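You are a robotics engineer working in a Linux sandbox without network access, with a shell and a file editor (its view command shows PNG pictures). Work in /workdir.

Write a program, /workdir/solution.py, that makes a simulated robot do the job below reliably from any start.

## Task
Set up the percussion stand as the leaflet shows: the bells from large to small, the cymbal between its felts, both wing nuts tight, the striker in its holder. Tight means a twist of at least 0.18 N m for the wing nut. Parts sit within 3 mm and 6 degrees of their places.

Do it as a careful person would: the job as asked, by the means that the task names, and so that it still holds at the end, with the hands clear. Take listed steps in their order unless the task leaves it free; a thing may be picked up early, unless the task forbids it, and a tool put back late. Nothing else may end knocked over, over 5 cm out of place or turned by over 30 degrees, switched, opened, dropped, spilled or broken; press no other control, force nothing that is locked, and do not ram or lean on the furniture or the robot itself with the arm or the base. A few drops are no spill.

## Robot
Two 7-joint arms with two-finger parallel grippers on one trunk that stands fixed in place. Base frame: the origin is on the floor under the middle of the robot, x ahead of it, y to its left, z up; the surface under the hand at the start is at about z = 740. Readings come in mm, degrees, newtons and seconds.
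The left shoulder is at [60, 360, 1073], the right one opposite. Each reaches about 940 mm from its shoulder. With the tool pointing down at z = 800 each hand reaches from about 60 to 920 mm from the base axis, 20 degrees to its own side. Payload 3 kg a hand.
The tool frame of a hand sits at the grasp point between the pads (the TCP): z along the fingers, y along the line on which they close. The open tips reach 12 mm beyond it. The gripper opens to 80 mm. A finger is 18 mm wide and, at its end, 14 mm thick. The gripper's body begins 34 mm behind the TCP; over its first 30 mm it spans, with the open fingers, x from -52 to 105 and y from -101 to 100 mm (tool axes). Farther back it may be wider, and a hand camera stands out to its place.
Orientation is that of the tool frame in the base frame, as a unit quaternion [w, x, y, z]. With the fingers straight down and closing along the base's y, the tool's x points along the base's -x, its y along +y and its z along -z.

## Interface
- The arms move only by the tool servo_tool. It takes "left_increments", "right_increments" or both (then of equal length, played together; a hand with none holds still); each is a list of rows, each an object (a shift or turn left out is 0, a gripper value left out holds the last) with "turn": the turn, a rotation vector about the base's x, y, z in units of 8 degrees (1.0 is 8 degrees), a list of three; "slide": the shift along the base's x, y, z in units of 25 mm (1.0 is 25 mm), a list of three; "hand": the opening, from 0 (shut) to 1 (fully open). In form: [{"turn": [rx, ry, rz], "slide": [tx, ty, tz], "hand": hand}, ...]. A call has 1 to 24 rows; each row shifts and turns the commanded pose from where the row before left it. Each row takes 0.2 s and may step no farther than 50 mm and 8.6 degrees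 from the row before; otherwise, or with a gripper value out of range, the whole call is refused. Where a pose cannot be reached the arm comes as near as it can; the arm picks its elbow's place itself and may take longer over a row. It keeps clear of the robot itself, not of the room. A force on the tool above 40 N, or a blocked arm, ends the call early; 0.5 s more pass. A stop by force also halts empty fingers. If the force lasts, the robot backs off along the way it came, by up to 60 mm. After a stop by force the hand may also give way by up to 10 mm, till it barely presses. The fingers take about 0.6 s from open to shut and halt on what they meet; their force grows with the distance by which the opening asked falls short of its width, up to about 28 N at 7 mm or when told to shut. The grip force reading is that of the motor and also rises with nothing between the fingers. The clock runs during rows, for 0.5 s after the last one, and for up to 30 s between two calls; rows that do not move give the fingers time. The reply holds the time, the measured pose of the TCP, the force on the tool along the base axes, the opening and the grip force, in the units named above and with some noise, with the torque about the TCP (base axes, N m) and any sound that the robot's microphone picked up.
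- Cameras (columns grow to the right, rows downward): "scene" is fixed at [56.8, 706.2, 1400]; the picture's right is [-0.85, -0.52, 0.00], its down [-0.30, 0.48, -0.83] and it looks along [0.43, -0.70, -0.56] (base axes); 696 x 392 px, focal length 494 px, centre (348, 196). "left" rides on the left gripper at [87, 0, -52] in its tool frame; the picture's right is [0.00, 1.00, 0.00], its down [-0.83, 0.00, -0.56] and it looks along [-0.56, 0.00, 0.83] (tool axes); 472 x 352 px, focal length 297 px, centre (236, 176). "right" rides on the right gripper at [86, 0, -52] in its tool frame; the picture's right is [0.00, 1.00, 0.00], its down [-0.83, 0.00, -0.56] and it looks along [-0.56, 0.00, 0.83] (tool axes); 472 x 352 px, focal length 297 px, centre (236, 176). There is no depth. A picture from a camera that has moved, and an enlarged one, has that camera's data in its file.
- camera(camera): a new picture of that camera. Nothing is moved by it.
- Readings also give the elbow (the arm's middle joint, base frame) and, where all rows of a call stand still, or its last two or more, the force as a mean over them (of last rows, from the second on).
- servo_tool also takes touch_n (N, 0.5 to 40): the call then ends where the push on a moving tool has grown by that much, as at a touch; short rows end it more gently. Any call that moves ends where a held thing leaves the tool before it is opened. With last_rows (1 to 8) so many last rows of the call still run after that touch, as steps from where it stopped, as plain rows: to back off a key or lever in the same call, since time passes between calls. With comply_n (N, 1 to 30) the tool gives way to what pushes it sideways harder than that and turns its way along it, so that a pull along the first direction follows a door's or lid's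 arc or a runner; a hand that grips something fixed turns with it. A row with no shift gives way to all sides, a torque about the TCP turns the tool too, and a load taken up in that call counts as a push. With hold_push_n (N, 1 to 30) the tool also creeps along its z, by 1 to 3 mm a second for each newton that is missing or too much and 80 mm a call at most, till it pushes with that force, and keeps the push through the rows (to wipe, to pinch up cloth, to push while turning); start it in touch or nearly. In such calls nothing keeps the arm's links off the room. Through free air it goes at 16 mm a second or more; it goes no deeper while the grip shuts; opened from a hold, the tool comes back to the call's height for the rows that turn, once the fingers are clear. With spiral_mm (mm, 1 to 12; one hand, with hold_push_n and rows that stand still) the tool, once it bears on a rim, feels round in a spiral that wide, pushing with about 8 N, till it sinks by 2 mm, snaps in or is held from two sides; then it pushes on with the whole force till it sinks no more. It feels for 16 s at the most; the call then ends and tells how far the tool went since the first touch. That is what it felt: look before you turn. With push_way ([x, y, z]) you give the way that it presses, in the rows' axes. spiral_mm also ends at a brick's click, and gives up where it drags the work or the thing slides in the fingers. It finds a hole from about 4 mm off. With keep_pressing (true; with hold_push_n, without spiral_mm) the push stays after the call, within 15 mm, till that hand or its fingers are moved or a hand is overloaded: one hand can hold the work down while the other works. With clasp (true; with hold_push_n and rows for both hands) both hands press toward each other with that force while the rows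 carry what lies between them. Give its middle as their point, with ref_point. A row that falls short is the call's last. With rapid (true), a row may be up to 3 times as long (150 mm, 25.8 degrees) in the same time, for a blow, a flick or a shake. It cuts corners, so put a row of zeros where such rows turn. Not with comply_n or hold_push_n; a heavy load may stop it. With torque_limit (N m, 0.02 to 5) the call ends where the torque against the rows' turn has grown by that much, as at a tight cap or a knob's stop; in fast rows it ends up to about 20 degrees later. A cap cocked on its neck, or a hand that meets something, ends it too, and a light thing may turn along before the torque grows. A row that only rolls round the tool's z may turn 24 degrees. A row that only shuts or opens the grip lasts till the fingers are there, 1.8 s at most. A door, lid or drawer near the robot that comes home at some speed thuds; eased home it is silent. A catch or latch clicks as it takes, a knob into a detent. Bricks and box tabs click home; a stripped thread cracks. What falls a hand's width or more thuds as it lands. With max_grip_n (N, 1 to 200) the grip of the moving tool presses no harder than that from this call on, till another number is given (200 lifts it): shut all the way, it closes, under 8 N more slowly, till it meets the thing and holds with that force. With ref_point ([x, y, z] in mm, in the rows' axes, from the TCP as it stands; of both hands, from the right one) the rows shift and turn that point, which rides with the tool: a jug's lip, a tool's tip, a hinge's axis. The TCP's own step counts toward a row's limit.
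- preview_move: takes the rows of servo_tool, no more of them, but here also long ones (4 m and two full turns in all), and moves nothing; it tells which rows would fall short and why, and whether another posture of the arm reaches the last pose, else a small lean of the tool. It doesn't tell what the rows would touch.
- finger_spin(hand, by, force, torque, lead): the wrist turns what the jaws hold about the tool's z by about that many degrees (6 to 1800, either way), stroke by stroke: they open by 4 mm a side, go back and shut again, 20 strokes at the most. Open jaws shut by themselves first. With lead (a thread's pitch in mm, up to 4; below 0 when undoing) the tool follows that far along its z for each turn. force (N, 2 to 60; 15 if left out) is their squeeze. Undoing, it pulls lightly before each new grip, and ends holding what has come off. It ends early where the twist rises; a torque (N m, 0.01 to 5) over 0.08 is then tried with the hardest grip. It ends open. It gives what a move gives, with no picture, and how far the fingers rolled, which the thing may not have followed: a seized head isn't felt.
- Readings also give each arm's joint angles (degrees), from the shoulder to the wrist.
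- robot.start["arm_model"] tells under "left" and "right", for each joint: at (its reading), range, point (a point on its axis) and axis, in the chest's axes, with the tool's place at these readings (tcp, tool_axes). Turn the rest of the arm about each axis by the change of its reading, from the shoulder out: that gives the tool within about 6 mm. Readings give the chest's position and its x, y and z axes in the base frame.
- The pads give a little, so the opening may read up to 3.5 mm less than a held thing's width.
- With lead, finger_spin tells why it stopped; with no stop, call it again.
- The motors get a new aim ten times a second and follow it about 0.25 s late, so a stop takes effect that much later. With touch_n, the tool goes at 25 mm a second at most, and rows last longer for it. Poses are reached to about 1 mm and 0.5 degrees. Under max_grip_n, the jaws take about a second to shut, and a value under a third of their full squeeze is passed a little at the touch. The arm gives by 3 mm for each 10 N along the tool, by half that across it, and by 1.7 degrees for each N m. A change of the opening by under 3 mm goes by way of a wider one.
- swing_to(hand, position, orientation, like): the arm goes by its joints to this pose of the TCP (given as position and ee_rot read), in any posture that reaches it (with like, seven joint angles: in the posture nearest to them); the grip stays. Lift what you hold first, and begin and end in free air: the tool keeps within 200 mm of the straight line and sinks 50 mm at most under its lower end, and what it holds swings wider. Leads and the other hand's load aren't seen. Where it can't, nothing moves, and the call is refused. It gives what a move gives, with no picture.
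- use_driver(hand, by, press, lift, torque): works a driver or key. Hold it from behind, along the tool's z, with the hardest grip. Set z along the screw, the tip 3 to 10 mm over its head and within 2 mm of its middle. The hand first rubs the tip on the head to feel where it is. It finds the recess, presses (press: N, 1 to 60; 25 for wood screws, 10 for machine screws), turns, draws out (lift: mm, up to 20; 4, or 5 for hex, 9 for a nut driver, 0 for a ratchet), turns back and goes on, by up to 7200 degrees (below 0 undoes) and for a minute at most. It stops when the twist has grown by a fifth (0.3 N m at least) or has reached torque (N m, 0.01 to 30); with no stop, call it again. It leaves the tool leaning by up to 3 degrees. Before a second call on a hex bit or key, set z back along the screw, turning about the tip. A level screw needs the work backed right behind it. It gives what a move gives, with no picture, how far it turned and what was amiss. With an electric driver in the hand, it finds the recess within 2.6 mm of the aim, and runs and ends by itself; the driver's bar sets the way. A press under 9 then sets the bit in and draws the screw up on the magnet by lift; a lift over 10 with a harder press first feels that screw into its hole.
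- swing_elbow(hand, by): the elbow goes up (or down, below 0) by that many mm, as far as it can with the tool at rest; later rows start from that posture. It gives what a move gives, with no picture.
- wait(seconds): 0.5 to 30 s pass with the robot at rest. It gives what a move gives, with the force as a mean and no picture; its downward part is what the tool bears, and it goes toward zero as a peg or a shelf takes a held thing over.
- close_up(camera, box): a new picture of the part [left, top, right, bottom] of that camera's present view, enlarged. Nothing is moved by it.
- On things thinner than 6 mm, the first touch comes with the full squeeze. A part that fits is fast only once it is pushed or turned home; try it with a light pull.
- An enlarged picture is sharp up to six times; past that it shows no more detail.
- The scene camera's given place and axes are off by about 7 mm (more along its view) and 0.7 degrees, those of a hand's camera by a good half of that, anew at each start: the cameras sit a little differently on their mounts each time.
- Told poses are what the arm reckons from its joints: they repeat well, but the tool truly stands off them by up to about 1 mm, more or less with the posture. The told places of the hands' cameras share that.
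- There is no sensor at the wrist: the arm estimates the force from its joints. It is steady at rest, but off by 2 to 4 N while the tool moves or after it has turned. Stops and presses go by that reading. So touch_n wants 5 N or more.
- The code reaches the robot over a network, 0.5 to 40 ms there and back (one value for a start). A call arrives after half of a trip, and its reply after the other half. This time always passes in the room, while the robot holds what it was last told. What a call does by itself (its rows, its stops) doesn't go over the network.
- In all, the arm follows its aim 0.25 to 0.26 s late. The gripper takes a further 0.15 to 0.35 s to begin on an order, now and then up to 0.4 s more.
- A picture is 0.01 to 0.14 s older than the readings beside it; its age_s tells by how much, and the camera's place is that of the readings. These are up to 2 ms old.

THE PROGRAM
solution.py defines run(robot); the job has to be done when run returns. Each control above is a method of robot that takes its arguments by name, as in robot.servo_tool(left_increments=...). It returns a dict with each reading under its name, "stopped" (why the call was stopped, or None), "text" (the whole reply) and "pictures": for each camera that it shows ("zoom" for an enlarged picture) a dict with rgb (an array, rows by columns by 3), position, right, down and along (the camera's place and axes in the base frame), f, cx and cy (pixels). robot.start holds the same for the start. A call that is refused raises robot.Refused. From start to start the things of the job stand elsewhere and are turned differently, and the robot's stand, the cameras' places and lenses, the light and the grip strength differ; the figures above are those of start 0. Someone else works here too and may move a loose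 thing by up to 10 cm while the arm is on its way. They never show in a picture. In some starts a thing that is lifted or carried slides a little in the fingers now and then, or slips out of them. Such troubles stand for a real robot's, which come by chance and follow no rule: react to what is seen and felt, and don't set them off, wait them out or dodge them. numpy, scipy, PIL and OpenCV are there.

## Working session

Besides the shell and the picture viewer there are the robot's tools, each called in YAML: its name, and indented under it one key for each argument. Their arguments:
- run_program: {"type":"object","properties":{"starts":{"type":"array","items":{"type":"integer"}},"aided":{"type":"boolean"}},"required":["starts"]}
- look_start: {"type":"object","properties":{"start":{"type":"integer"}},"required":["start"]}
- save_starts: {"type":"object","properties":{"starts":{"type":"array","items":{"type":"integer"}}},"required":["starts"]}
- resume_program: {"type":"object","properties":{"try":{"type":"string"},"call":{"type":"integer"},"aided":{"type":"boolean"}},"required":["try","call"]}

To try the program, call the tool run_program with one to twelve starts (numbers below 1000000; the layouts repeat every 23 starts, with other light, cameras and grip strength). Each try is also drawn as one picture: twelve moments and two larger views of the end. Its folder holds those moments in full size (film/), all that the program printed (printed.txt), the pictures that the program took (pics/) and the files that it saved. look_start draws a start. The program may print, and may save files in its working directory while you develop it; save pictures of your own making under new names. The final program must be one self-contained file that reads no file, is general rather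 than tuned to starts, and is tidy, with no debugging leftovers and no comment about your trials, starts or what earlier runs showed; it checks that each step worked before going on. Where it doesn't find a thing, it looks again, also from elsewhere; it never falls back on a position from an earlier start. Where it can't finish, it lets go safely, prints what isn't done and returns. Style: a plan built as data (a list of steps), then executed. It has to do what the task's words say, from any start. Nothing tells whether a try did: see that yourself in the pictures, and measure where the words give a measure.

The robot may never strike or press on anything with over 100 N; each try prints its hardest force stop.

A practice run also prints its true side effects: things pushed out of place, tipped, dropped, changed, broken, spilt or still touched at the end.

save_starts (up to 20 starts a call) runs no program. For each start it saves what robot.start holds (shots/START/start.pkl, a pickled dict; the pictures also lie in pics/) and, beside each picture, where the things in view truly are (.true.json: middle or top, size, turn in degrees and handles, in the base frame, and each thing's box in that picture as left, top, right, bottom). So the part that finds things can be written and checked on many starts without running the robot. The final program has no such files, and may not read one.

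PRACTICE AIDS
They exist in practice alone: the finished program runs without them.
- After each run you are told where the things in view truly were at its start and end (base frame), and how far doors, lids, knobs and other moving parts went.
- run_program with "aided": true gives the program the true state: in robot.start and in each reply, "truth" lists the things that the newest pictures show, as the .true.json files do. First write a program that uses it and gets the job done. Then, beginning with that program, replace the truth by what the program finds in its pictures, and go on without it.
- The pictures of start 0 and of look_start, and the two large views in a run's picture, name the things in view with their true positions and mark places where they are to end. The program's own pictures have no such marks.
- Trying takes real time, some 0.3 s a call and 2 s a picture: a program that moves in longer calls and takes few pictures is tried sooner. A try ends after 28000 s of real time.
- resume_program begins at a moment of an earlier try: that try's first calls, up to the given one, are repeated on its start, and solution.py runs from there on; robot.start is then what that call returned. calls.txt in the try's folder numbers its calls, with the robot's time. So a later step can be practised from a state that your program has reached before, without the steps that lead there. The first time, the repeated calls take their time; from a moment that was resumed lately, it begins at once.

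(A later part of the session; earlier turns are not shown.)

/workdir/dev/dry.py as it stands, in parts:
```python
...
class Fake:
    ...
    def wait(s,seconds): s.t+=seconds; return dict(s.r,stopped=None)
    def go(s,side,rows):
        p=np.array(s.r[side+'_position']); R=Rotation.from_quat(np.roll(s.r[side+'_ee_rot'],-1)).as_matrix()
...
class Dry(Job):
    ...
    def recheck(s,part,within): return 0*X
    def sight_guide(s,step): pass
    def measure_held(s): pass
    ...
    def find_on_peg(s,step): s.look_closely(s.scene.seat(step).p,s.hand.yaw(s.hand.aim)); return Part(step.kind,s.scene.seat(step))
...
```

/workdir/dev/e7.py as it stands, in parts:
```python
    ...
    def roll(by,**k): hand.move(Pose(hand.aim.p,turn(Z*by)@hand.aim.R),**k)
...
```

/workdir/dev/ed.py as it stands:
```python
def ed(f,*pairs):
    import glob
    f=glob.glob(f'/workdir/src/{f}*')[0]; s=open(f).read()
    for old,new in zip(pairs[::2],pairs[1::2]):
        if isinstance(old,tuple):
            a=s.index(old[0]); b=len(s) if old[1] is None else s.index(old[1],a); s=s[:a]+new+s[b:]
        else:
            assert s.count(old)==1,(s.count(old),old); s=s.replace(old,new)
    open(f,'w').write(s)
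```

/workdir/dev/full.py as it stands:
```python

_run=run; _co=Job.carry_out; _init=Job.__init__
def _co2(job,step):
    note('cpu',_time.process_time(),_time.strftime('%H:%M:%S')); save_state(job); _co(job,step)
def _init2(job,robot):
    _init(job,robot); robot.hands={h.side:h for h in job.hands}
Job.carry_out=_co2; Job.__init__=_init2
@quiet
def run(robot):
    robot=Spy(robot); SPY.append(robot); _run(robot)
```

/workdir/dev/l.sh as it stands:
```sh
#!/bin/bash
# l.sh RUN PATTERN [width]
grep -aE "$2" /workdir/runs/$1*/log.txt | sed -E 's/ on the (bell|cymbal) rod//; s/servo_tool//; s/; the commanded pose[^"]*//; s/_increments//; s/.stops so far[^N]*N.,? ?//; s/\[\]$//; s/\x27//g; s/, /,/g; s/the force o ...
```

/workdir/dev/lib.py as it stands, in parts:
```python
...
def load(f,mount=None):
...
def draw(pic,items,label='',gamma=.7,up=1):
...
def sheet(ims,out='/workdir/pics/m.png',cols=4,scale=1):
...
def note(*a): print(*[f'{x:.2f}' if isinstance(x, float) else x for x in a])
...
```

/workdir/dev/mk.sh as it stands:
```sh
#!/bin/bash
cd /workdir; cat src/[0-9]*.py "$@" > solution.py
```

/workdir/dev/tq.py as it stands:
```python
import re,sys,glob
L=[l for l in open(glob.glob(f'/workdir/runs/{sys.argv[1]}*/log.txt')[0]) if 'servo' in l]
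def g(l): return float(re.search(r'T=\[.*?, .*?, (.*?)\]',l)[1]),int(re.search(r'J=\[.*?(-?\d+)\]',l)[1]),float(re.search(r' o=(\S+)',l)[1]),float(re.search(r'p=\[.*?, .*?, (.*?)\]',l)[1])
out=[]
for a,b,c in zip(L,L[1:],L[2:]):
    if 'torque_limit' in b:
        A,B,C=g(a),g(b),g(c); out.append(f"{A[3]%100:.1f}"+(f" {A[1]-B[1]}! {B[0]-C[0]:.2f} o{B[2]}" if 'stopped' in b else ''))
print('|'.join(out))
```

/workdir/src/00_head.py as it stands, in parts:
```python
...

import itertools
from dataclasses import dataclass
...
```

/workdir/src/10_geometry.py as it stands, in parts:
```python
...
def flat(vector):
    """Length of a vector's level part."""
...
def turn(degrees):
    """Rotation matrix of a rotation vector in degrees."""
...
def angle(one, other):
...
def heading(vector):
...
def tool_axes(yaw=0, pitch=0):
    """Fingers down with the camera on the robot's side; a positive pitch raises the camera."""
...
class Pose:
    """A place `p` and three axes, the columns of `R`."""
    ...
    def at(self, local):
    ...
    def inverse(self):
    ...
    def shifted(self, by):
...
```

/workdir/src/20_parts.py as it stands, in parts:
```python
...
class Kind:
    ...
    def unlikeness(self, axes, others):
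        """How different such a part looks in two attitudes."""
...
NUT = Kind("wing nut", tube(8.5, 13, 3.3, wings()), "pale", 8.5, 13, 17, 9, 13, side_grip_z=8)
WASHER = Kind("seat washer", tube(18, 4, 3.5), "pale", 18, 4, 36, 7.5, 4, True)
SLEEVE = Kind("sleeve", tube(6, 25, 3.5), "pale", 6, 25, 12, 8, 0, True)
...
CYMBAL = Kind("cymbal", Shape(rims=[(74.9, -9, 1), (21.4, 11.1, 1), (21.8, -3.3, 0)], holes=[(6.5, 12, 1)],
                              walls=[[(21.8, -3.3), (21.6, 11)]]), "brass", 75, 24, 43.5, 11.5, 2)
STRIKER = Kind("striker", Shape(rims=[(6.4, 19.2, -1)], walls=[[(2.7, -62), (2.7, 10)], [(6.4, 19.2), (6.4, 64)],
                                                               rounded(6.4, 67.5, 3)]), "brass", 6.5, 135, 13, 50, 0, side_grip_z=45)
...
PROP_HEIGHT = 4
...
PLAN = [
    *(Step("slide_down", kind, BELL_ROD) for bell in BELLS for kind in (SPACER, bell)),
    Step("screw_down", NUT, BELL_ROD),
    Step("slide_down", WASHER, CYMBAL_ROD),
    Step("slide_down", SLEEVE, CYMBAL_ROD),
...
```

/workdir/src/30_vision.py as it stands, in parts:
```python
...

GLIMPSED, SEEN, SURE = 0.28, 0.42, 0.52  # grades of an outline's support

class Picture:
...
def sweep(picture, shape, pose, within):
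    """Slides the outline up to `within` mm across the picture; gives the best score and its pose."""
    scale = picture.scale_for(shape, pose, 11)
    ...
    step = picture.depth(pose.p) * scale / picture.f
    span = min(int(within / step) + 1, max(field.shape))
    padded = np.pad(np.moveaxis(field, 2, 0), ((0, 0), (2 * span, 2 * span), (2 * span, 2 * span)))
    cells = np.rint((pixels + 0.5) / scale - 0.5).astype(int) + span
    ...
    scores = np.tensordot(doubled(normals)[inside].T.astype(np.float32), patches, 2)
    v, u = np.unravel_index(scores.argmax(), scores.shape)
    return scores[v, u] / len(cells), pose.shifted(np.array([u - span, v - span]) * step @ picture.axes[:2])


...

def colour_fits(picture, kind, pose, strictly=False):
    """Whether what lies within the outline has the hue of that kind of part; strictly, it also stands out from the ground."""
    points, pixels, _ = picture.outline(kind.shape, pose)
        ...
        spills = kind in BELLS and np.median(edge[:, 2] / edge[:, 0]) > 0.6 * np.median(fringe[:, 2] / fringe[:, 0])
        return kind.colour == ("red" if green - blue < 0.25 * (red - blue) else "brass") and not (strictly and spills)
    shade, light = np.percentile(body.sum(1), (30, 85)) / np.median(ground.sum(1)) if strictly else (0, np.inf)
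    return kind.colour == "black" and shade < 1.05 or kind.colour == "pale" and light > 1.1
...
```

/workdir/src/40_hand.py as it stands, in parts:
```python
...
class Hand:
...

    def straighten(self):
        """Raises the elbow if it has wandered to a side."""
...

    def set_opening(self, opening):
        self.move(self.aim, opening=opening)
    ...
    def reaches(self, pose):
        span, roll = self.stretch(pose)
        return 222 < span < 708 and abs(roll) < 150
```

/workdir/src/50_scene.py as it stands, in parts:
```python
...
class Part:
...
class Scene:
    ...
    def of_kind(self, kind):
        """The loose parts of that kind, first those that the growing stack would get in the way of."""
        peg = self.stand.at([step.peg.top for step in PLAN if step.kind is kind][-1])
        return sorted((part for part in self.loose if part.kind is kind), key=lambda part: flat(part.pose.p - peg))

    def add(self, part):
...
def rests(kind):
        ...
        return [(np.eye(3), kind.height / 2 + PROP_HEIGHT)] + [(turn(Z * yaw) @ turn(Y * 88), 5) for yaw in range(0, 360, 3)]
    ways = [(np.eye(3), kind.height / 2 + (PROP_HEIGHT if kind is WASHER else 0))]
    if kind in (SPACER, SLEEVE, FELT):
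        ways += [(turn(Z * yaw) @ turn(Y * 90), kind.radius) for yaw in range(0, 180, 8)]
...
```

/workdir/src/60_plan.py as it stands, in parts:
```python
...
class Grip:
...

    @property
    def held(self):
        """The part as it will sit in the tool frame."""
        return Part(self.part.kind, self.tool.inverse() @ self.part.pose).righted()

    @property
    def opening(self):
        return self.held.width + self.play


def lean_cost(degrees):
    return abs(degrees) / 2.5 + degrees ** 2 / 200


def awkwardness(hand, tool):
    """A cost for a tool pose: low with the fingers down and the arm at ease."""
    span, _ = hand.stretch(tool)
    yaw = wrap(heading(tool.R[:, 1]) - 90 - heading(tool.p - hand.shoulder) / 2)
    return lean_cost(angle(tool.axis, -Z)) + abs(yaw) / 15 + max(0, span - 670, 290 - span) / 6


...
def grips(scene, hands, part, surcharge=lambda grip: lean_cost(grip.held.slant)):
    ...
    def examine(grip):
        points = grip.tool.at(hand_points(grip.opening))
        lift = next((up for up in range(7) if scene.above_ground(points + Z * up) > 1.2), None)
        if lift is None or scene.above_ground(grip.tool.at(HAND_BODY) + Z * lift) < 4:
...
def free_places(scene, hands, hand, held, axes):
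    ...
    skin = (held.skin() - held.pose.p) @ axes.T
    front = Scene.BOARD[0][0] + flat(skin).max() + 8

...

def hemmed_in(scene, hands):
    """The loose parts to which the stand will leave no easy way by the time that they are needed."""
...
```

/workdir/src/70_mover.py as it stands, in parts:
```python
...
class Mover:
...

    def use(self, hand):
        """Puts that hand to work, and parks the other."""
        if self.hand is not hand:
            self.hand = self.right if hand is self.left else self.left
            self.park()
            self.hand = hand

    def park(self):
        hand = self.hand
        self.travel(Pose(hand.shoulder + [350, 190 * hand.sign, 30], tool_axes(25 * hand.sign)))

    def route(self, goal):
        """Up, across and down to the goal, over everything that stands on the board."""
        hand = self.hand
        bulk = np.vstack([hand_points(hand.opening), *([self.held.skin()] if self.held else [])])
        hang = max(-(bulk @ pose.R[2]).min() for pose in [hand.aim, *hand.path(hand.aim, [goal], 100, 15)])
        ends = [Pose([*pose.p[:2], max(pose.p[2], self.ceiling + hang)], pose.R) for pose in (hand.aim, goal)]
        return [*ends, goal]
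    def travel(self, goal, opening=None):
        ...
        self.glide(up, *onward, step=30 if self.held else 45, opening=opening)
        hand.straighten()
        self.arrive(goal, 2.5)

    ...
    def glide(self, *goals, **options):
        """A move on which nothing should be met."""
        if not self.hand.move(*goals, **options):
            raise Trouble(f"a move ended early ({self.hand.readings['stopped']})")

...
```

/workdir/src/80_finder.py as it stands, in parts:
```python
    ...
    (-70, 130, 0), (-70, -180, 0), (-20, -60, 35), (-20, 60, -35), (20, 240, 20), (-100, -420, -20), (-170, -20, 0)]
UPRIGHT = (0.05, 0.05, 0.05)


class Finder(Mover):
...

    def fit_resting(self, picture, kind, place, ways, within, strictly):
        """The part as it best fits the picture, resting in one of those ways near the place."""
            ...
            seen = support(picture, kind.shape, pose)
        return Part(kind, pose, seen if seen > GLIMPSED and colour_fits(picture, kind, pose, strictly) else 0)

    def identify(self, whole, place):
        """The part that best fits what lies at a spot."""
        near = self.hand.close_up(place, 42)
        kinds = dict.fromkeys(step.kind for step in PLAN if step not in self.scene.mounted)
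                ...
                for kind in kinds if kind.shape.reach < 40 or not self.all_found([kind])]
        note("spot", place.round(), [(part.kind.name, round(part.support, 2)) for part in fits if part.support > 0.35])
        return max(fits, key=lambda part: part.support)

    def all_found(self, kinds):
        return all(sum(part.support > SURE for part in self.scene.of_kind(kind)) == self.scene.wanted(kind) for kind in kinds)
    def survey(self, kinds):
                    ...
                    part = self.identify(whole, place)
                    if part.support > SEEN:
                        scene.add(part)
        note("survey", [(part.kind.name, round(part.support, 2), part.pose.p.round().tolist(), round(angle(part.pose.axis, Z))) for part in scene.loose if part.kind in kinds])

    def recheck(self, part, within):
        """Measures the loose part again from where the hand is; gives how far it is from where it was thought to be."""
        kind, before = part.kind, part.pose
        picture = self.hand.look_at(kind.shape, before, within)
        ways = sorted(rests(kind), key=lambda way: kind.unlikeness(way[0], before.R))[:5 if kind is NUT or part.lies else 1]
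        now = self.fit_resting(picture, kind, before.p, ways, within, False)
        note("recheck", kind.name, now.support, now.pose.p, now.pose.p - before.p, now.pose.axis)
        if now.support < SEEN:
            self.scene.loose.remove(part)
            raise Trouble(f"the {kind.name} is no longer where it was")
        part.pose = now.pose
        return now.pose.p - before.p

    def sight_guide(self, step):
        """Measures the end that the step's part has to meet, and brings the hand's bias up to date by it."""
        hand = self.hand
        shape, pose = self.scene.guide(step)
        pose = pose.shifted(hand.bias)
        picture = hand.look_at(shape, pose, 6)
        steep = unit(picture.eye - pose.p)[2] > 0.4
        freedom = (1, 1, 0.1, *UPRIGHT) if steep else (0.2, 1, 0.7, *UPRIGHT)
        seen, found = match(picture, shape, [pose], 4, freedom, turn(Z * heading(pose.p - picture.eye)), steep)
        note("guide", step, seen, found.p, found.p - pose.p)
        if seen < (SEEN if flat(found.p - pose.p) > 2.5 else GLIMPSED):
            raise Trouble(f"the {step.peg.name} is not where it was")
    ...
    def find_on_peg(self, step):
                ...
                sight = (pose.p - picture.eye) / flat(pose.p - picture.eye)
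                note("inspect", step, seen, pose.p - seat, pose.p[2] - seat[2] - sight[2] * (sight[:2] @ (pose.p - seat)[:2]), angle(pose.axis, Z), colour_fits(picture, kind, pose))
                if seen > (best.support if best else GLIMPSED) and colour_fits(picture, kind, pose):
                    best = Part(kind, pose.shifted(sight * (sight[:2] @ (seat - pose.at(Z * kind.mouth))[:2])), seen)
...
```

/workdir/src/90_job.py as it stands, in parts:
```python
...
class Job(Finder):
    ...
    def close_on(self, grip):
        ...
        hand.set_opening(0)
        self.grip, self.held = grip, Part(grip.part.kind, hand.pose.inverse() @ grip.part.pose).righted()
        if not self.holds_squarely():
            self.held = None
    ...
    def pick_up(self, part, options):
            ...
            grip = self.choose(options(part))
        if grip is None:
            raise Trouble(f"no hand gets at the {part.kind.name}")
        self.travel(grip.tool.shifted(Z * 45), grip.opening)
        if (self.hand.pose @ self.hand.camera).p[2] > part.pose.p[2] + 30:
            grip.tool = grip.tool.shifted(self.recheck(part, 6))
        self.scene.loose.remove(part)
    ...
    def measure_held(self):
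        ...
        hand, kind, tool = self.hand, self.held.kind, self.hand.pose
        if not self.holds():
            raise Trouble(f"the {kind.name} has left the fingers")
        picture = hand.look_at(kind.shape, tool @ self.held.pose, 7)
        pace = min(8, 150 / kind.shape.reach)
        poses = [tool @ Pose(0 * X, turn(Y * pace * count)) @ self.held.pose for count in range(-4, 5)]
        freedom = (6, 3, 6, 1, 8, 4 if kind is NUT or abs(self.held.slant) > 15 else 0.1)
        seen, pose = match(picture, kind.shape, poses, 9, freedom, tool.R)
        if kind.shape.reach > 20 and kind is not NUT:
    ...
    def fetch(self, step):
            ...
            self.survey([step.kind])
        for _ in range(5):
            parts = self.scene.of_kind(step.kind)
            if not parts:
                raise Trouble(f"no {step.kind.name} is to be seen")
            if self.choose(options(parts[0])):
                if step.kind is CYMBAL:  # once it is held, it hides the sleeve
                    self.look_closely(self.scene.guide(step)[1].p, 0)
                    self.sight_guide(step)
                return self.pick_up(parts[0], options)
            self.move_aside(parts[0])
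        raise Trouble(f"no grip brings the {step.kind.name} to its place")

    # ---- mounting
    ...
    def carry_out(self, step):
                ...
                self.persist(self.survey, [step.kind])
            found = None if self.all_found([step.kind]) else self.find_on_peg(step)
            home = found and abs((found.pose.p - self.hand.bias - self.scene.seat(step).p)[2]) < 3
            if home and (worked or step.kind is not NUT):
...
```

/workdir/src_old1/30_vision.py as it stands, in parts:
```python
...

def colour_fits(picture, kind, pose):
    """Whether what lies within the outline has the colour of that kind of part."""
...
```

```bash
cd /workdir; echo 'def print(*a): note("PRINT",*a)' >> dev/full.py; for r in 48 44 34; do echo == $r; dev/l.sh 021_start$r '^# [0-9]+ (STEP|inspect)' 75 | uniq -w 22 | sed 's/inspect //' | awk '/STEP/{n=0} n++<4' | tail -$([ $r = 48 ] && echo 9 || echo 4); done; for r in 30 40 42; do echo == $r; dev/l.sh 021_start$r '^# [0-9]+ recheck .* 0(\.[0-3][0-9])? \[' 110 | tail -3; done
```

```text
== 48
# 250 STEP spacer
# 277 spacer 0.54 [-0.53 -0.02  0.1 ] -0.29 0.55 True
# 277 STEP 58 mm bell
# 316 58 mm bell 0.64 [-0.01 -0.8  -0.32] -0.33 0.40 True
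# 316 STEP spacer
# 343 spacer 0.59 [ 0.06 -0.99 -0.03] 0.01 0.52 False
# 346 spacer 0.63 [ 0.25 -0.24 -0.24] -0.21 0.75 False
# 349 spacer 0.57 [-0.39 -0.57  0.03] 0.08 0.44 False
== 44
# 215 STEP spacer
# 240 spacer 0.63 [ 0.01 -0.27 -0.37] -0.36 0.43 False
# 243 spacer 0.62 [ 0.07 -0.02 -0.21] -0.18 0.55 False
# 246 spacer 0.56 [ 0.   -0.08  0.24] 0.28 0.44 False
== 34
# 382 STEP spacer
# 433 spacer 0.65 [-0.03  0.68 -0.38] -0.40 0.20 False
# 436 spacer 0.67 [-0.58  0.75  0.15] 0.18 0.61 False
# 439 spacer 0.59 [-0.17 -0.12 -0.73] -0.77 0.10 False
== 30
# 526 recheck spacer 0 [ 395.23 -302.39  750.89] [-0.35  0.64 -0.28] [-0. -0.  1.]
# 545 recheck spacer 0 [ 395.72 -303.48  752.31] [ 0.14 -0.37  1.14] [-0.  0.  1.]
# 564 recheck spacer 0 [ 394.99 -303.93  753.09] [-0.36 -0.88  1.95] [-0.  0.  1.]
== 40
# 964 recheck seat washer 0 [538.3    0.2  754.08] [-2.44  2.09  0.61] [ 0. -0.  1.]
# 985 recheck seat washer 0 [538.44   0.22 754.07] [-2.29  2.06  0.59] [-0. -0.  1.]
# 1006 recheck seat washer 0 [538.25   0.1  754.1 ] [-2.49  2.29  0.62] [ 0. -0.  1.]
== 42
# 809 recheck sleeve 0 [362.19  48.25 760.67] [-15.38   6.52  -7.74] [0. 0. 1.]
# 1038 recheck sleeve 0.39 [355.6   45.48 747.67] [-3.05 -1.65  1.29] [0.91 0.42 0.  ]
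# 1258 recheck sleeve 0.30 [553.19  67.73 769.16] [-3.25  2.09  0.  ] [ 1.  0. -0.]
```

```bash
cd /workdir/dev; cat > vv.py <<'E'
from lib import *
ims=[]
for a in sys.argv[1:]:
    r,n=a.split('/'); run=glob.glob('/workdir/runs/'+r.replace('_','_start'))[0]
    f=max(f for f in glob.glob(run+'/[0-9]*.pkl') if int(f[-8:-4])<=int(n))
    ims.append(draw(load(f),[],r+' '+f[-8:-4]))
sheet(ims,cols=4,scale=.6)
E
python vv.py 021_48/343 021_44/240 021_34/433 021_30/526 021_40/964 021_42/809 021_42/1038 021_42/1258
```

```text
(no output)
```

View /workdir/pics/m.png

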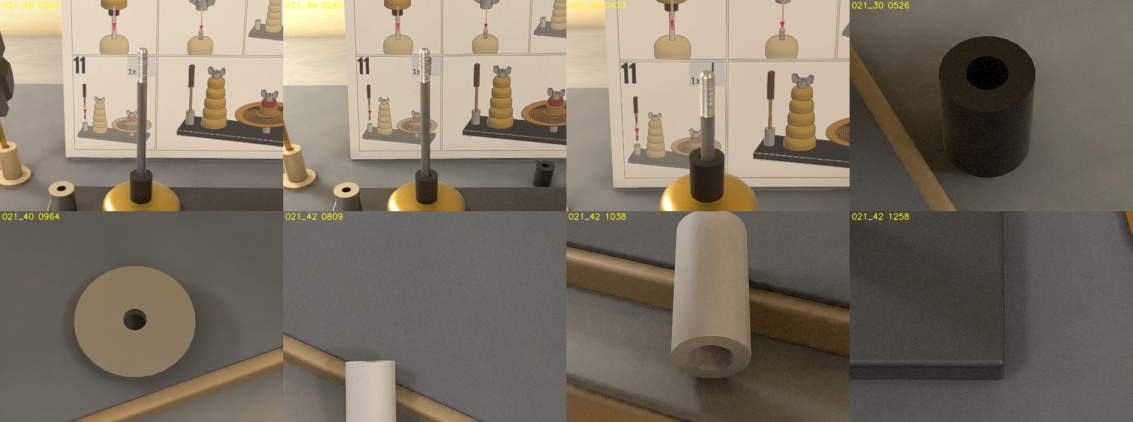

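```bash
cd /workdir; f(){ dev/l.sh $1 "$2" ${3:-150} | sed -E 's/t=[0-9.]+ //; s/T=\[[^]]*\]//;s/g=[^ ]*//; s/  +/ /g'; }; f 021_start42 '^# [0-9]+ (SETB|take|set down|held|push|resync)' | grep -B2 -A3 'cannot be'; f 021_start42 'preview' 330 | grep -a 'short' | sed -n '1p;$p'; echo; f 021_start33 '.' 260 | grep -B3 -m1 'SETBACK the arm fell';  echo; f 021_start39 '^# [0-9]+ (SETB|take|set down|held|guide|push|inspect|STEP)' 110| grep -B9 'does not go' | cut -c1-100; echo; f 021_start34 '^# [0-9]+ (SETB|take|held)' 110 | grep -B2 -E 'left the f|ended early' | cut -c1-95
```

```text
# 793 take sleeve right [ 393.59 -127.76 768.6 ] 40.00 0.01 28
# 797 held sleeve 0.51 [-1.34 -8.94 1.11] [-1.68 -9.15 -6.39] [-26.55 -0.28] 10.70
# 797 SETBACK the sleeve cannot be brought to its place as it is held
# 799 set down sleeve [378.02 41.71 763.11] 27.61 [ 0. -0. 1.]
# 801 push [377.57 41.63 768.4 ] 5.30 [-1.1 -1.4 -0.1]
# 802 push [377.57 41.73 768.4 ] 5.30 [-0.1 1.2 0.1]
509 preview_move {left: 13} ["left hand would fall short: row 10 (row 10: the arm would meet the robots body; short by 2.0 mm and 8.0 degrees; another posture of the arm reaches the last pose)"]
509 preview_move {left: 13} ["left hand would fall short: row 10 (row 10: the arm would meet the robots body; short by 2.0 mm and 8.0 degrees; another posture of the arm reaches the last pose)"]

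# 860 spot [ 776. -158. 759.] 
861 {right: 12} p=[581.9,-12.6,1078.7] o=80.0 F=[-2.2,1.5,-2.4] J=[163,-66,-89,70,-44,110,63] [right hand out of reach,approached as far as the arm can: row 11 (row 11: joint 1 at its end (1 is at the shoulder); short by 34
# 861 resync [ 5.88 -33.56 0.89] [0.11 0.1 1.5 ]
# 861 SETBACK the arm fell short

# 550 take spacer left [607.29 -22.15 766.12] -15.00 0.01 32
# 554 held spacer 0.66 [-0.22 0.78 5.45] [-0.36 0.25 -1.23] [ 0.07 -0.1 ] 14.80
# 558 guide spacer 0.56 [741.35 196.02 888.44] [0.15 0.26 0.01]
# 559 held spacer 0.72 [-0.51 1.17 5.33] [-0.28 0.39 -0.12] [0.08 0.02] 14.80
# 562 push [741.19 195.59 852.07] -0.85 [-0.3 -0.8 0.1]
# 568 inspect spacer 0.47 [ 0.03 0. -0.29] -0.27 0.29 False
# 568 inspect spacer 0.52 [ 0.04 0.07 19.07] 19.09 0.20 True
# 571 take spacer left [741.41 196.1 822.99] 55.00 35.15 32
# 574 push [741.68 196.09 814.89] 15.97 [-0.1 -0.7 0.5]
# 605 SETBACK the spacer does not go on

# 138 held wing nut 0.51 [ 1.15 -0.71 9.88] [-0.6 0.82 0.37] [0.12 0.07] 15.90
# 153 take spacer left [629.82 189.39 766.39] 75.00 0.01 32
# 156 SETBACK the spacer has left the fingers
# 158 SETBACK a move ended early (stopped in row 1 (left hand): the held thing left the tool
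--
# 317 held spacer 0.74 [-0.51 -0.98 7.05] [ 0.11 0.07 -0.27] [-0.05 -0.15] 15.10
# 339 take 48 mm bell left [659.13 283.46 761.88] 75.00 0.01 64
# 342 SETBACK a move ended early (stopped in row 5 (left hand): the held thing left the tool
```

```bash
cd /workdir; cat > dev/js.py <<'E'
import re,sys,glob
L=[l for l in open(glob.glob(f'/workdir/runs/{sys.argv[1]}*/log.txt')[0]) if (sys.argv[2]+'_incr' in l or f"'hand': '{sys.argv[2]}" in l) and ' J=' in l]
last=None; out=[]
for l in L:
    J=eval(re.search(r'J=(\[.*?\])',l)[1]); p=eval(re.search(r' p=(\[.*?\])',l)[1])
    if last is None or abs(J[2]-last[2])>int(sys.argv[3]) or 'swing' in l:
        out.append(('SW' if 'swing' in l else '')+f"{l.split()[0]}:{p[0]:.0f},{p[1]:.0f},{p[2]:.0f} J{J[0]},{J[1]},{J[2]},{J[6]}"); last=J
print(len(out),' | '.join(out[:int(sys.argv[4])]))
E
python dev/js.py 021_start33 right 14 22; python dev/js.py 021_start42 left 20 24; cd dev; python vv.py 021_42/797 021_34/1617; python - <<'E'
import pickle
m=pickle.load(open('../shots/0/start.pkl','rb'))['arm_model']['left']
print({k:v for k,v in m.items()})
E
```

```text
34 3:410,-550,1103 J-7,-29,-19,5 | 45:700,-25,1000 J23,51,6,11 | 72:746,-33,925 J6,42,21,-38 | 75:674,-138,1077 J13,40,6,19 | 109:408,-548,1103 J-12,-29,-14,3 | 271:748,-61,924 J17,45,8,22 | 304:410,-550,1104 J14,-35,-37,15 | 333:676,-141,1078 J29,42,-22,12 | 379:411,-550,1103 J15,-35,-37,15 | SW465:642,-399,1078 J13,24,-25,7 | 478:575,21,1078 J35,33,-5,30 | 511:449,247,802 J90,53,-35,106 | SW512:449,247,802 J78,48,-21,115 | 515:408,-551,1102 J39,-53,-53,31 | 543:675,-141,1076 J163,-66,-94,43 | 591:409,-552,1102 J60,-81,-57,48 | 674:641,-399,1076 J121,-65,-87,49 | 714:409,-551,1102 J61,-83,-56,49 | 746:639,-40,1080 J162,-62,-91,22 | 767:409,-551,1101 J61,-82,-57,48 | 849:642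,-397,1079 J122,-66,-86,49 | 888:408,-550,1103 J61,-83,-56,49
31 4:677,178,1113 J8,39,9,17 | 44:411,550,1102 J-3,-29,-22,6 | 307:442,246,924 J16,-13,0,28 | 368:500,172,923 J3,0,21,86 | 371:500,319,923 J10,-6,-5,-54 | 409:332,98,926 J20,-15,25,53 | 414:346,103,802 J-44,-52,115,105 | 420:363,103,944 J52,-8,-4,-46 | 454:607,420,926 J18,13,-25,62 | 494:376,44,782 J49,21,-4,9 | 504:379,44,809 J135,-67,-110,106 | 511:373,43,944 J146,-51,-82,-38 | 512:372,42,782 J163,-60,-116,-36 | 517:372,41,930 J142,-60,-86,-52 | 558:420,436,762 J71,-83,-108,102 | 564:590,245,943 J116,-78,-85,57 | 589:352,-18,762 J152,-80,-107,78 | 594:588,246,933 J115,-77,-86,57 | 751:410,550,1103 J62,-83,-56,48 | 840:580,320,1075 J120,-64,-81,43 | 870:410,550,1102 J61,-82,-57,48 | 904:619,215,1077 J144,-62,-88,14 | 988:409,550,1103 J57,-76,-57,45 | 1073:580,320,1076 J119,-58,-85,39
{'at': [8.24, -2.26, 2.81, 123.31, 0.21, 58.79, 11.3], 'range': [[-164.0, 164.0], [-99.0, 99.0], [-164.0, 164.0], [6.0, 174.0], [-164.0, 164.0], [-33.0, 179.0], [-209.0, 119.0]], 'point': [[60.0, 360.0, 0.0], [60.0, 360.0, 0.0], [47.7, 361.8, 315.8], [128.6, 346.0, 319.0], [493.3, 275.0, 191.6], [493.3, 275.0, 191.6], [579.9, 258.1, 84.9]], 'axis': [[0.0, 0.0, -1.0], [0.1433, 0.9897, 0.0], [0.0391, -0.0057, -0.9992], [0.1916, 0.9815, 0.0019], [-0.841, 0.1632, 0.5158], [0.1898, 0.9818, -0.0012], [-0.0025, 0.0017, 1.0]], 'slides': [False, False, False, False, False, False, False], 'tcp': [580.2, 258.0, -15.1], 'tool_axes': [[-1.0, -0.0064, -0.0025], [-0.0064, 1.0, -0.0017], [0.0025, -0.0017, -1.0]]}
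```

View /workdir/pics/m.png

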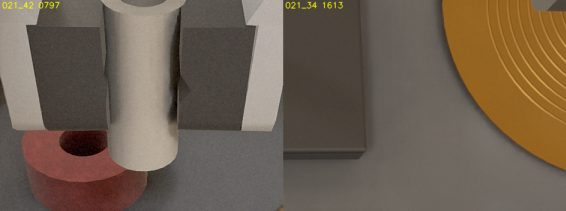

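```bash
cd /workdir; cat > dev/stat.py <<'E'
import re,sys,glob,collections,numpy as np
D=collections.defaultdict(list)
for r in sys.argv[1:]:
  for f in glob.glob(f'/workdir/runs/{r}*/log.txt'):
    for l in open(f):
        m=re.match(r'# \d+ (recheck|held|guide|inspect) (?:\d\d mm )?([a-z ]+?)(?: on the [a-z ]+)? (0\.\d+) ',l)
        if m: D[m[1],m[2]].append(float(m[3]))
for k in sorted(D): print(k[0][:4],k[1],len(D[k]),*[f'{100*x:.0f}' for x in np.percentile(D[k],(0,5,20,50))],end=' | ')
E
mv dev/stat.py dev/sts.py; python dev/sts.py 020 021; echo; python dev/tq.py 021_start40; python dev/tq.py 021_start42;  dev/l.sh 021_start40 '^# [0-9]+ (set down|take.* [3-5][05].[0-9]+ [0-9]+$|SETBACK the spacer)' 110; dev/l.sh 021_start40 '^# [0-9]+ (recheck|SETB)' 110 | grep -B1 -A1 'the spacer'
```

```text
guid bell 41 43 50 55 60 | guid seat washer 1 62 62 62 62 | guid spacer 49 18 38 53 58 | guid wing nut 5 51 52 57 60 | held bell 84 52 55 61 66 | held seat washer 3 61 61 62 64 | held sleeve 1 51 51 51 51 | held spacer 104 48 60 68 71 | held wing nut 13 47 48 48 51 | insp bell 44 45 49 55 59 | insp seat washer 2 51 51 51 51 | insp spacer 116 46 49 54 59 | insp wing nut 8 46 46 47 50 | rech bell 88 79 81 83 84 | rech seat washer 12 83 84 84 84 | rech sleeve 7 30 33 39 47 | rech spacer 141 28 32 77 83 | rech wing nut 16 55 57 61 63 | 
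96.3|97.3|95.3|95.6|94.9|94.8|93.7|93.7|94.0|91.6|92.4|91.4|92.1|91.4 57! 0.10 o15.6|91.3 9! 0.11 o15.6|91.2 9! 0.23 o15.6|91.2 4! 0.12 o15.5|91.2 7! 0.03 o15.6|91.2 4! 0.24 o15.8|91.2 2! 0.60 o16.3
95.6|96.6|94.9|95.1|94.7|94.6|94.9|93.2|93.0|91.7|92.2|91.9|91.3 134! 0.03 o15.5|91.0 34! 0.06 o15.3|90.9|90.2 80! 0.71 o16.2
# 382 SETBACK the spacer is no longer where it was
# 488 take spacer left [496.19   9.73 756.24] 0.52 45.00 32
# 493 set down spacer [530.02   0.22 759.38] 57.22 [-0. -0.  1.]
# 636 set down spacer [530.18  -0.85 757.49] 0.46 [0. 0. 1.]
# 892 set down seat washer [540.18  -0.85 754.94] 1.69 [-0. -0.  1.]
# 382 recheck spacer 0 [500.1    9.71 747.56] [ 0.68 -0.13 -0.  ] [-1. -0. -0.]
# 382 SETBACK the spacer is no longer where it was
# 484 recheck spacer 0.80 [500.19   9.77 747.89] [-0.74 -0.54 -0.07] [1.   0.01 0.  ]
```

```bash
cd /workdir; grep -ah 'preview.*fall short' runs/021*/log.txt | sed -E 's/.*\(row [0-9]+: ([^;]*);.*/\1/' | sort | uniq -c; dev/l.sh 021_start40 '^(# )?(87[89]|88[0-9]|89[01]) (preview|take|STEP|held)' 140; dev/l.sh 021_start40 '^# [0-9]+ survey' 2000 | tail -n +2 | cut -c1-330 | head -2;  dev/l.sh 021_start40 '^# [0-9]+ survey' 2000 | head -1 | grep -oE '\([a-z0-9 ]+,0\.[3-6][0-9]?,[^)]*\)' | tr '\n' ' '
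```

```text
    110 joint 1 at its end (1 is at the shoulder)
      1 the arm would meet the robot's body
878 preview_move {left: 7} [left hand would fall short: row 4,5,6,7 (row 4: joint 1 at its end (1 is at the shoulder); short by 7.0 mm and 1
880 preview_move {right: 9} [every row is in reach]
884 preview_move {right: 4} [every row is in reach]
# 887 take seat washer right [ 639.42 -121.32  762.25] 10.00 0.00 52
# 891 held seat washer 0.72 [ 0.06 -1.02  6.76] [ 0.42 -1.73 -1.69] [0.09 1.69] 34.30
# 480 survey [(spacer,0.81,[528.0,-120.0,757.0],0),(spacer,0.75,[501.0,10.0,748.0],90)]
# 916 survey [(seat washer,0.86,[541.0,-2.0,753.0],0)]
(wing nut,0.68,[653.0,121.0,755.0],0) (wing nut,0.63,[633.0,-36.0,755.0],0) (striker,0.59,[813.0,267.0,820.0],2) 
```

```bash
cd /workdir/dev; python - <<'E'
from ed import ed
ed('30','''    """Slides the outline up to `within` mm across the picture; gives the best score and its pose."""''',
'''    """Slides the outline up to `within` mm (or so many sideways and so many up and down); gives the best score and its pose."""''',
'''    span = min(int(within / step) + 1, max(field.shape))
''','''    span = min(int(np.max(within) / step) + 1, max(field.shape))
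''',
'''    v, u = np.unravel''','''    scores[:, np.abs(np.arange(side) - span) > np.min(within) / step + 1] = -np.inf
    v, u = np.unravel''',
"def colour_fits(picture, kind, pose, strictly=False):","def colour_fits(picture, kind, pose):",
"has the hue of that kind of part; strictly, it also stands out from the ground.","has the colour of that kind of part; a bell's must end at the outline.",
" and not (strictly and spills)"," and not spills"," if strictly else (0, np.inf)","",
"GLIMPSED, SEEN, SURE = 0.28, 0.42, 0.52","GLIMPSED, SEEN, SURE, PLAIN = 0.28, 0.42, 0.52, 0.72")
ed('40',("    def straighten","    def set_opening"),'''    @property
    def contorted(self):
        """Whether the elbow has wandered far to a side."""
        _, lean, twist = self.reading("joint angles")[:3]
        return abs(twist) > 60 or abs(lean * twist) > 1800

    def unwind(self):
        """Takes up a posture with the elbow on top where the hand is aimed at."""
        like = [-heading(self.aim.p - self.shoulder), -27, 0, 140, 0, 65, 8]
        self.call("swing_to", hand=self.side, position=self.aim.p.tolist(), like=like,
                  orientation=np.roll(Rotation.from_matrix(self.aim.R).as_quat(), 1).tolist())

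''',"abs(roll) < 150","abs(roll) < 140")
ed('70',("    def use(","    def route"),'''    def use(self, hand):
        """Puts that hand to work in an easy posture, and parks the other."""
        if self.hand is not hand:
            self.hand = self.right if hand is self.left else self.left
            self.park()
            self.hand = hand
        if hand.contorted:
            self.park()

    def park(self):
        hand = self.hand
        aside = Pose(hand.shoulder + [350, 190 * hand.sign, 30], tool_axes(25 * hand.sign))
        self.glide(*self.route(aside), step=45)
        hand.unwind()
        self.arrive(aside, 1.5)

''',"        hand.straighten()\n","",
'''        if not self.hand.move(*goals, **options):
            raise''','''        if not self.hand.move(*goals, **options):
            raise''')
ed('50','''    ways = [(np.eye(3), kind.height / 2 + (PROP_HEIGHT if kind is WASHER else 0))]
''','''    ways = [(np.eye(3), kind.height / 2)]
    if kind is WASHER:
        ways.append((np.eye(3), kind.height / 2 + PROP_HEIGHT))
''',
'''first those that the growing stack would get in the way of."""''','''first the sure ones that the growing stack would get in the way of."""''',
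'''        return sorted((part for part in self.loose if part.kind is kind), key=lambda part: flat(part.pose.p - peg))''',
'''        return sorted((part for part in self.loose if part.kind is kind),
                      key=lambda part: (part.support < SURE, flat(part.pose.p - peg)))''')
E
cat > t9.py <<'E'
from lib import *
def toolof(p): return Pose(p.data['tcp'],Rotation.from_quat(p.data['quat']).as_matrix())
if __name__=='__main__':
    p=load('../runs/021_start42/0797.pkl'); tool=toolof(p); held=Pose((.3,0,7.5),tool_axes())
    poses=[tool@Pose(0*X,turn(Y*8*c))@held for c in range(-4,5)]
    print([round(sweep(p,SLEEVE.shape,q,(2.5,9))[0],2) for q in poses])
    s,q=match(p,SLEEVE.shape,poses,(2.5,9),(6,3,6,1,8,.1),tool.R); print(s,(tool.inverse()@q).p,(tool.inverse()@q).axis)
    for f,zs in(('021_start40/0964',(750,754)),('021_start40/0887',(750,754)),('021_start40/0883',(750,754))):
        p=load(f'../runs/{f}.pkl')
        for z in zs:
            g=p.on_level(p.size/2,z); s,q=match(p,WASHER.shape,[Pose(g)],14,(9,9,1,.1,.1,9),level=True); print(f,z,round(s,2),q.p)
E
python t9.py
```

```text
[0.25, 0.27, 0.24, 0.24, 0.37, 0.33, 0.24, 0.35, 0.32]
0.6636623952748648 [-1.74  1.28  8.71] [-0.06 -0.01 -1.  ]
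021_start40/0964 750 0.84 [539.9   -0.37 750.45]
021_start40/0964 754 0.82 [538.37   0.18 753.92]
021_start40/0887 750 0.85 [ 639.6  -121.28  753.51]
021_start40/0887 754 0.85 [ 639.32 -121.34  753.87]
021_start40/0883 750 0.84 [ 640.69 -121.03  750.99]
021_start40/0883 754 0.84 [ 639.44 -121.23  753.89]
```

```bash
cd /workdir/dev; python - <<'E'
from ed import ed
ed('80',", ways, within, strictly):",", ways, within):",
"        return Part(kind, pose, seen if seen > GLIMPSED and colour_fits(picture, kind, pose, strictly) else 0)\n","        return Part(kind, pose, seen)\n",
("        near = self.hand.close_up(place, 42)","        note(\"spot\""),'''        near, fits = self.hand.close_up(place, 42), []
        for kind in dict.fromkeys(step.kind for step in PLAN if step not in self.scene.mounted):
            picture = near if kind.shape.reach < 40 else whole
            if picture is near or not self.all_found([kind]):
                fits.append(self.fit_resting(picture, kind, place, rests(kind), 8 + kind.shape.reach))
                if fits[-1].support > GLIMPSED and not colour_fits(picture, kind, fits[-1].pose):
                    fits[-1].support *= OFF_COLOUR
''',
"UPRIGHT = (0.05, 0.05, 0.05)\n","UPRIGHT = (0.05, 0.05, 0.05)\nOFF_COLOUR = 0.6  # what a fit in the wrong colour is worth: the light may tint a part\n",
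("        ways = sorted(rests(kind)","    def sight_guide"),'''        ways = sorted(rests(kind), key=lambda way: kind.unlikeness(way[0], before.R))
        ways = [way for way in ways if kind.unlikeness(way[0], ways[0][0]) < 0.05]
        now = self.fit_resting(picture, kind, before.p, ways, within)
        if now.support < PLAIN:  # it may lean on something
            for start in (now.pose, before):
                pose = refine([picture], kind.shape, start, (9, 9, 9, 20, 20, 20), windows=(3, 2, 1.5, 0.9, 0.5, 0.3))
                seen = support(picture, kind.shape, pose)
                if seen > max(now.support, SURE) + 0.08 and -3 < pose.p[2] - now.pose.p[2] < 28:
                    now = Part(kind, pose, seen)
        note("recheck", kind.name, now.support, now.pose.p, now.pose.p - before.p, now.pose.axis)
        if now.support < (SEEN if kind in (NUT, STRIKER, CYMBAL) else SURE):
            self.scene.loose.remove(part)
            raise Trouble(f"the {kind.name} is no longer where it was")
        part.pose, part.support = now.pose, max(part.support, now.support)
        return now.pose.p - before.p

''',
", angle(pose.axis, Z), colour_fits(picture, kind, pose))",", angle(pose.axis, Z))",
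"else GLIMPSED) and colour_fits(picture, kind, pose):","else GLIMPSED):",
'''    def all_found(self, kinds):''','''    def all_found(self, kinds):''',
'''                    if part.support > SEEN:
                        scene.add(part)
''','''                    if part.support > SEEN:
                        scene.add(part)
            for part in [part for part in scene.loose if part.kind in kinds and part.support < SURE]:
                with contextlib.suppress(Trouble):
                    self.look_closely(part.pose.p, yaw)
                    self.recheck(part, 14)
''')
ed('00',"import itertools","import contextlib\nimport itertools")
ed('60',"for up in range(7) if scene.above_ground(points + Z * up) > 1.2)","for up in np.arange(0, 7, 0.5) if scene.above_ground(points + Z * up) > 0.9)")
ed('90','''        self.grip, self.held = grip, Part(grip.part.kind, hand.pose.inverse() @ grip.part.pose).righted()
''','''        pose = hand.pose.inverse() @ grip.part.pose
        self.grip, self.held = grip, Part(grip.part.kind, pose.shifted(-Y * pose.p[1])).righted()
''',
"grip.tool.shifted(self.recheck(part, 6))","grip.tool.shifted(self.recheck(part, 6) * [1, 1, 0])",
"poses, 9, freedom, tool.R)","poses, (2.5, 9), freedom, tool.R)",
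'''            found = None if self.all_found([step.kind]) else self.find_on_peg(step)
''','''            found = None if not worked and self.all_found([step.kind]) else self.find_on_peg(step)
            found = found if worked or found and found.support > SEEN else None
''',
'''        if not self.holds():
            self.held = None
        return False
''','''        if not self.holds():
            self.held = None
            self.hand.set_opening(max(self.hand.opening, 24))
        return False
''')
ed('60',"front = Scene.BOARD[0][0] + flat(skin).max() + 8","front = Scene.BOARD[0][0] + flat(skin).max() + 12")
s=open('dry.py').read()
s=s.replace("    def go(s","    def swing_to(s,**k): return dict(s.r,stopped=None)\n    def go(s")
open('dry.py','w').write(s)
E
(timeout 560 python dry.py "[2,7,8,10,0,1,3,4,5,6,9]" > /tmp/a.txt &  timeout 560 python dry.py "[19,17,11,21,12,13,14,15,16,18,20,22]" >/tmp/b.txt; wait); cat /tmp/a.txt /tmp/b.txt | grep -v ^Setb | sed -E 's/ 18 .* sv1+//; s/set down /v/g'
```

```text
2 | L SETBACK no hand gets at the spacer STOP it failed again and again
7 | R L L45 vspacer p45 z1.0 L R L
8 | L13 L R6 L R Rt L
10 | R L R6 L L35 vspacer p55 z1.0 L R R13 vwing nut p13 z1.0 R L
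0 | R L R L
1 | R L
3 | L R L
4 | R L10 L6 L L6 L L10 vwing nut p10 z1.0 L
5 R vwing nut p0 z1.0 | R L R L R
6 R vwing nut p0 z1.0 | R L L20 L R L
9 | R6 L6 R6 R L R R6 vwing nut p6 z1.0 R L
19 R vwing nut p0 z1.0 | L L35 vspacer p55 z1.0 L L10 vspacer p10 z0.0 L40 vspacer p50 z1.0 L R L
17 Lt vwing nut p0 z1.0 | L L6 L L45 vspacer p45 z1.0 L L10 L R L
11 | L R45 vspacer p45 z1.0 R R6 R L
21 | L6 L L6 L R6 L R6 L
12 | R L R L
13 | L
14 | L L6 L R L
15 | R L L10 vwing nut p10 z1.0 L
16 | L L6 L L13 L R6 L
18 | R L R L
20 Rt vwing nut p0 z1.0 | R L R L
22 L vwing nut p0 z1.0 | L
```

```bash
cd /workdir/dev; python - <<'E'
from ed import ed
ed('40',"abs(roll) < 140","abs(roll) < 152")
ed('60',"    span, _ = hand.stretch(tool)\n","    span, roll = hand.stretch(tool)\n",
"290 - span) / 6\n","290 - span) / 6 + max(0, abs(roll) - 130)\n",
'''def hemmed_in(''','''def in_the_way(scene, hands, part):
    """A loose neighbour that can be taken away and without which a hand gets at the part, or else the nearest one."""
    near = sorted((other for other in scene.loose if other is not part and other.kind is not STRIKER
                   and other.distance(part.pose.p) < 70 and any(grips(scene, hands, other))),
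                  key=lambda other: other.distance(part.pose.p))
    for other in near:
        without = copy.copy(scene)
        without.loose = [one for one in scene.loose if one is not other]
        if any(grips(without, hands, part)):
            return other
    return near[0] if near else None


def hemmed_in(''')
ed('00',"import itertools","import copy\nimport itertools")
ed('90',("        for _ in range(5):\n            parts","        raise Trouble(f\"no grip brings"),'''        for _ in range(5):
            parts = self.scene.of_kind(step.kind)
            if not parts:
                raise Trouble(f"no {step.kind.name} is to be seen")
            part = next((part for part in parts if any(grips(self.scene, self.hands, part))), None)
            if part and self.choose(options(part)):
                if step.kind is CYMBAL:  # once it is held, it hides the sleeve
                    self.look_closely(self.scene.guide(step)[1].p, 0)
                    self.sight_guide(step)
                return self.pick_up(part, options)
            self.move_aside(part or in_the_way(self.scene, self.hands, parts[0]) or parts[0])
''',
'''        if grip is None:
            raise Trouble(f"no hand gets at the {part.kind.name}")
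        self.travel(grip.tool.shifted(Z * 45)''','''        if grip is None:
            self.scene.loose.remove(part)
            raise Trouble(f"no hand gets at the {part.kind.name}")
        self.travel(grip.tool.shifted(Z * 45)''')
E
timeout 560 python dry.py "[2]"| sed -E 's/ 18 .* sv1+//; s/set down /v/g'; cd ..;  dev/mk.sh dev/dbg.py dev/quick.py dev/full.py; rm -f runs/02[01]*/pics/*.png
```

```text
2 | L L20 L L45 vspacer p45 z1.0 L R L
```

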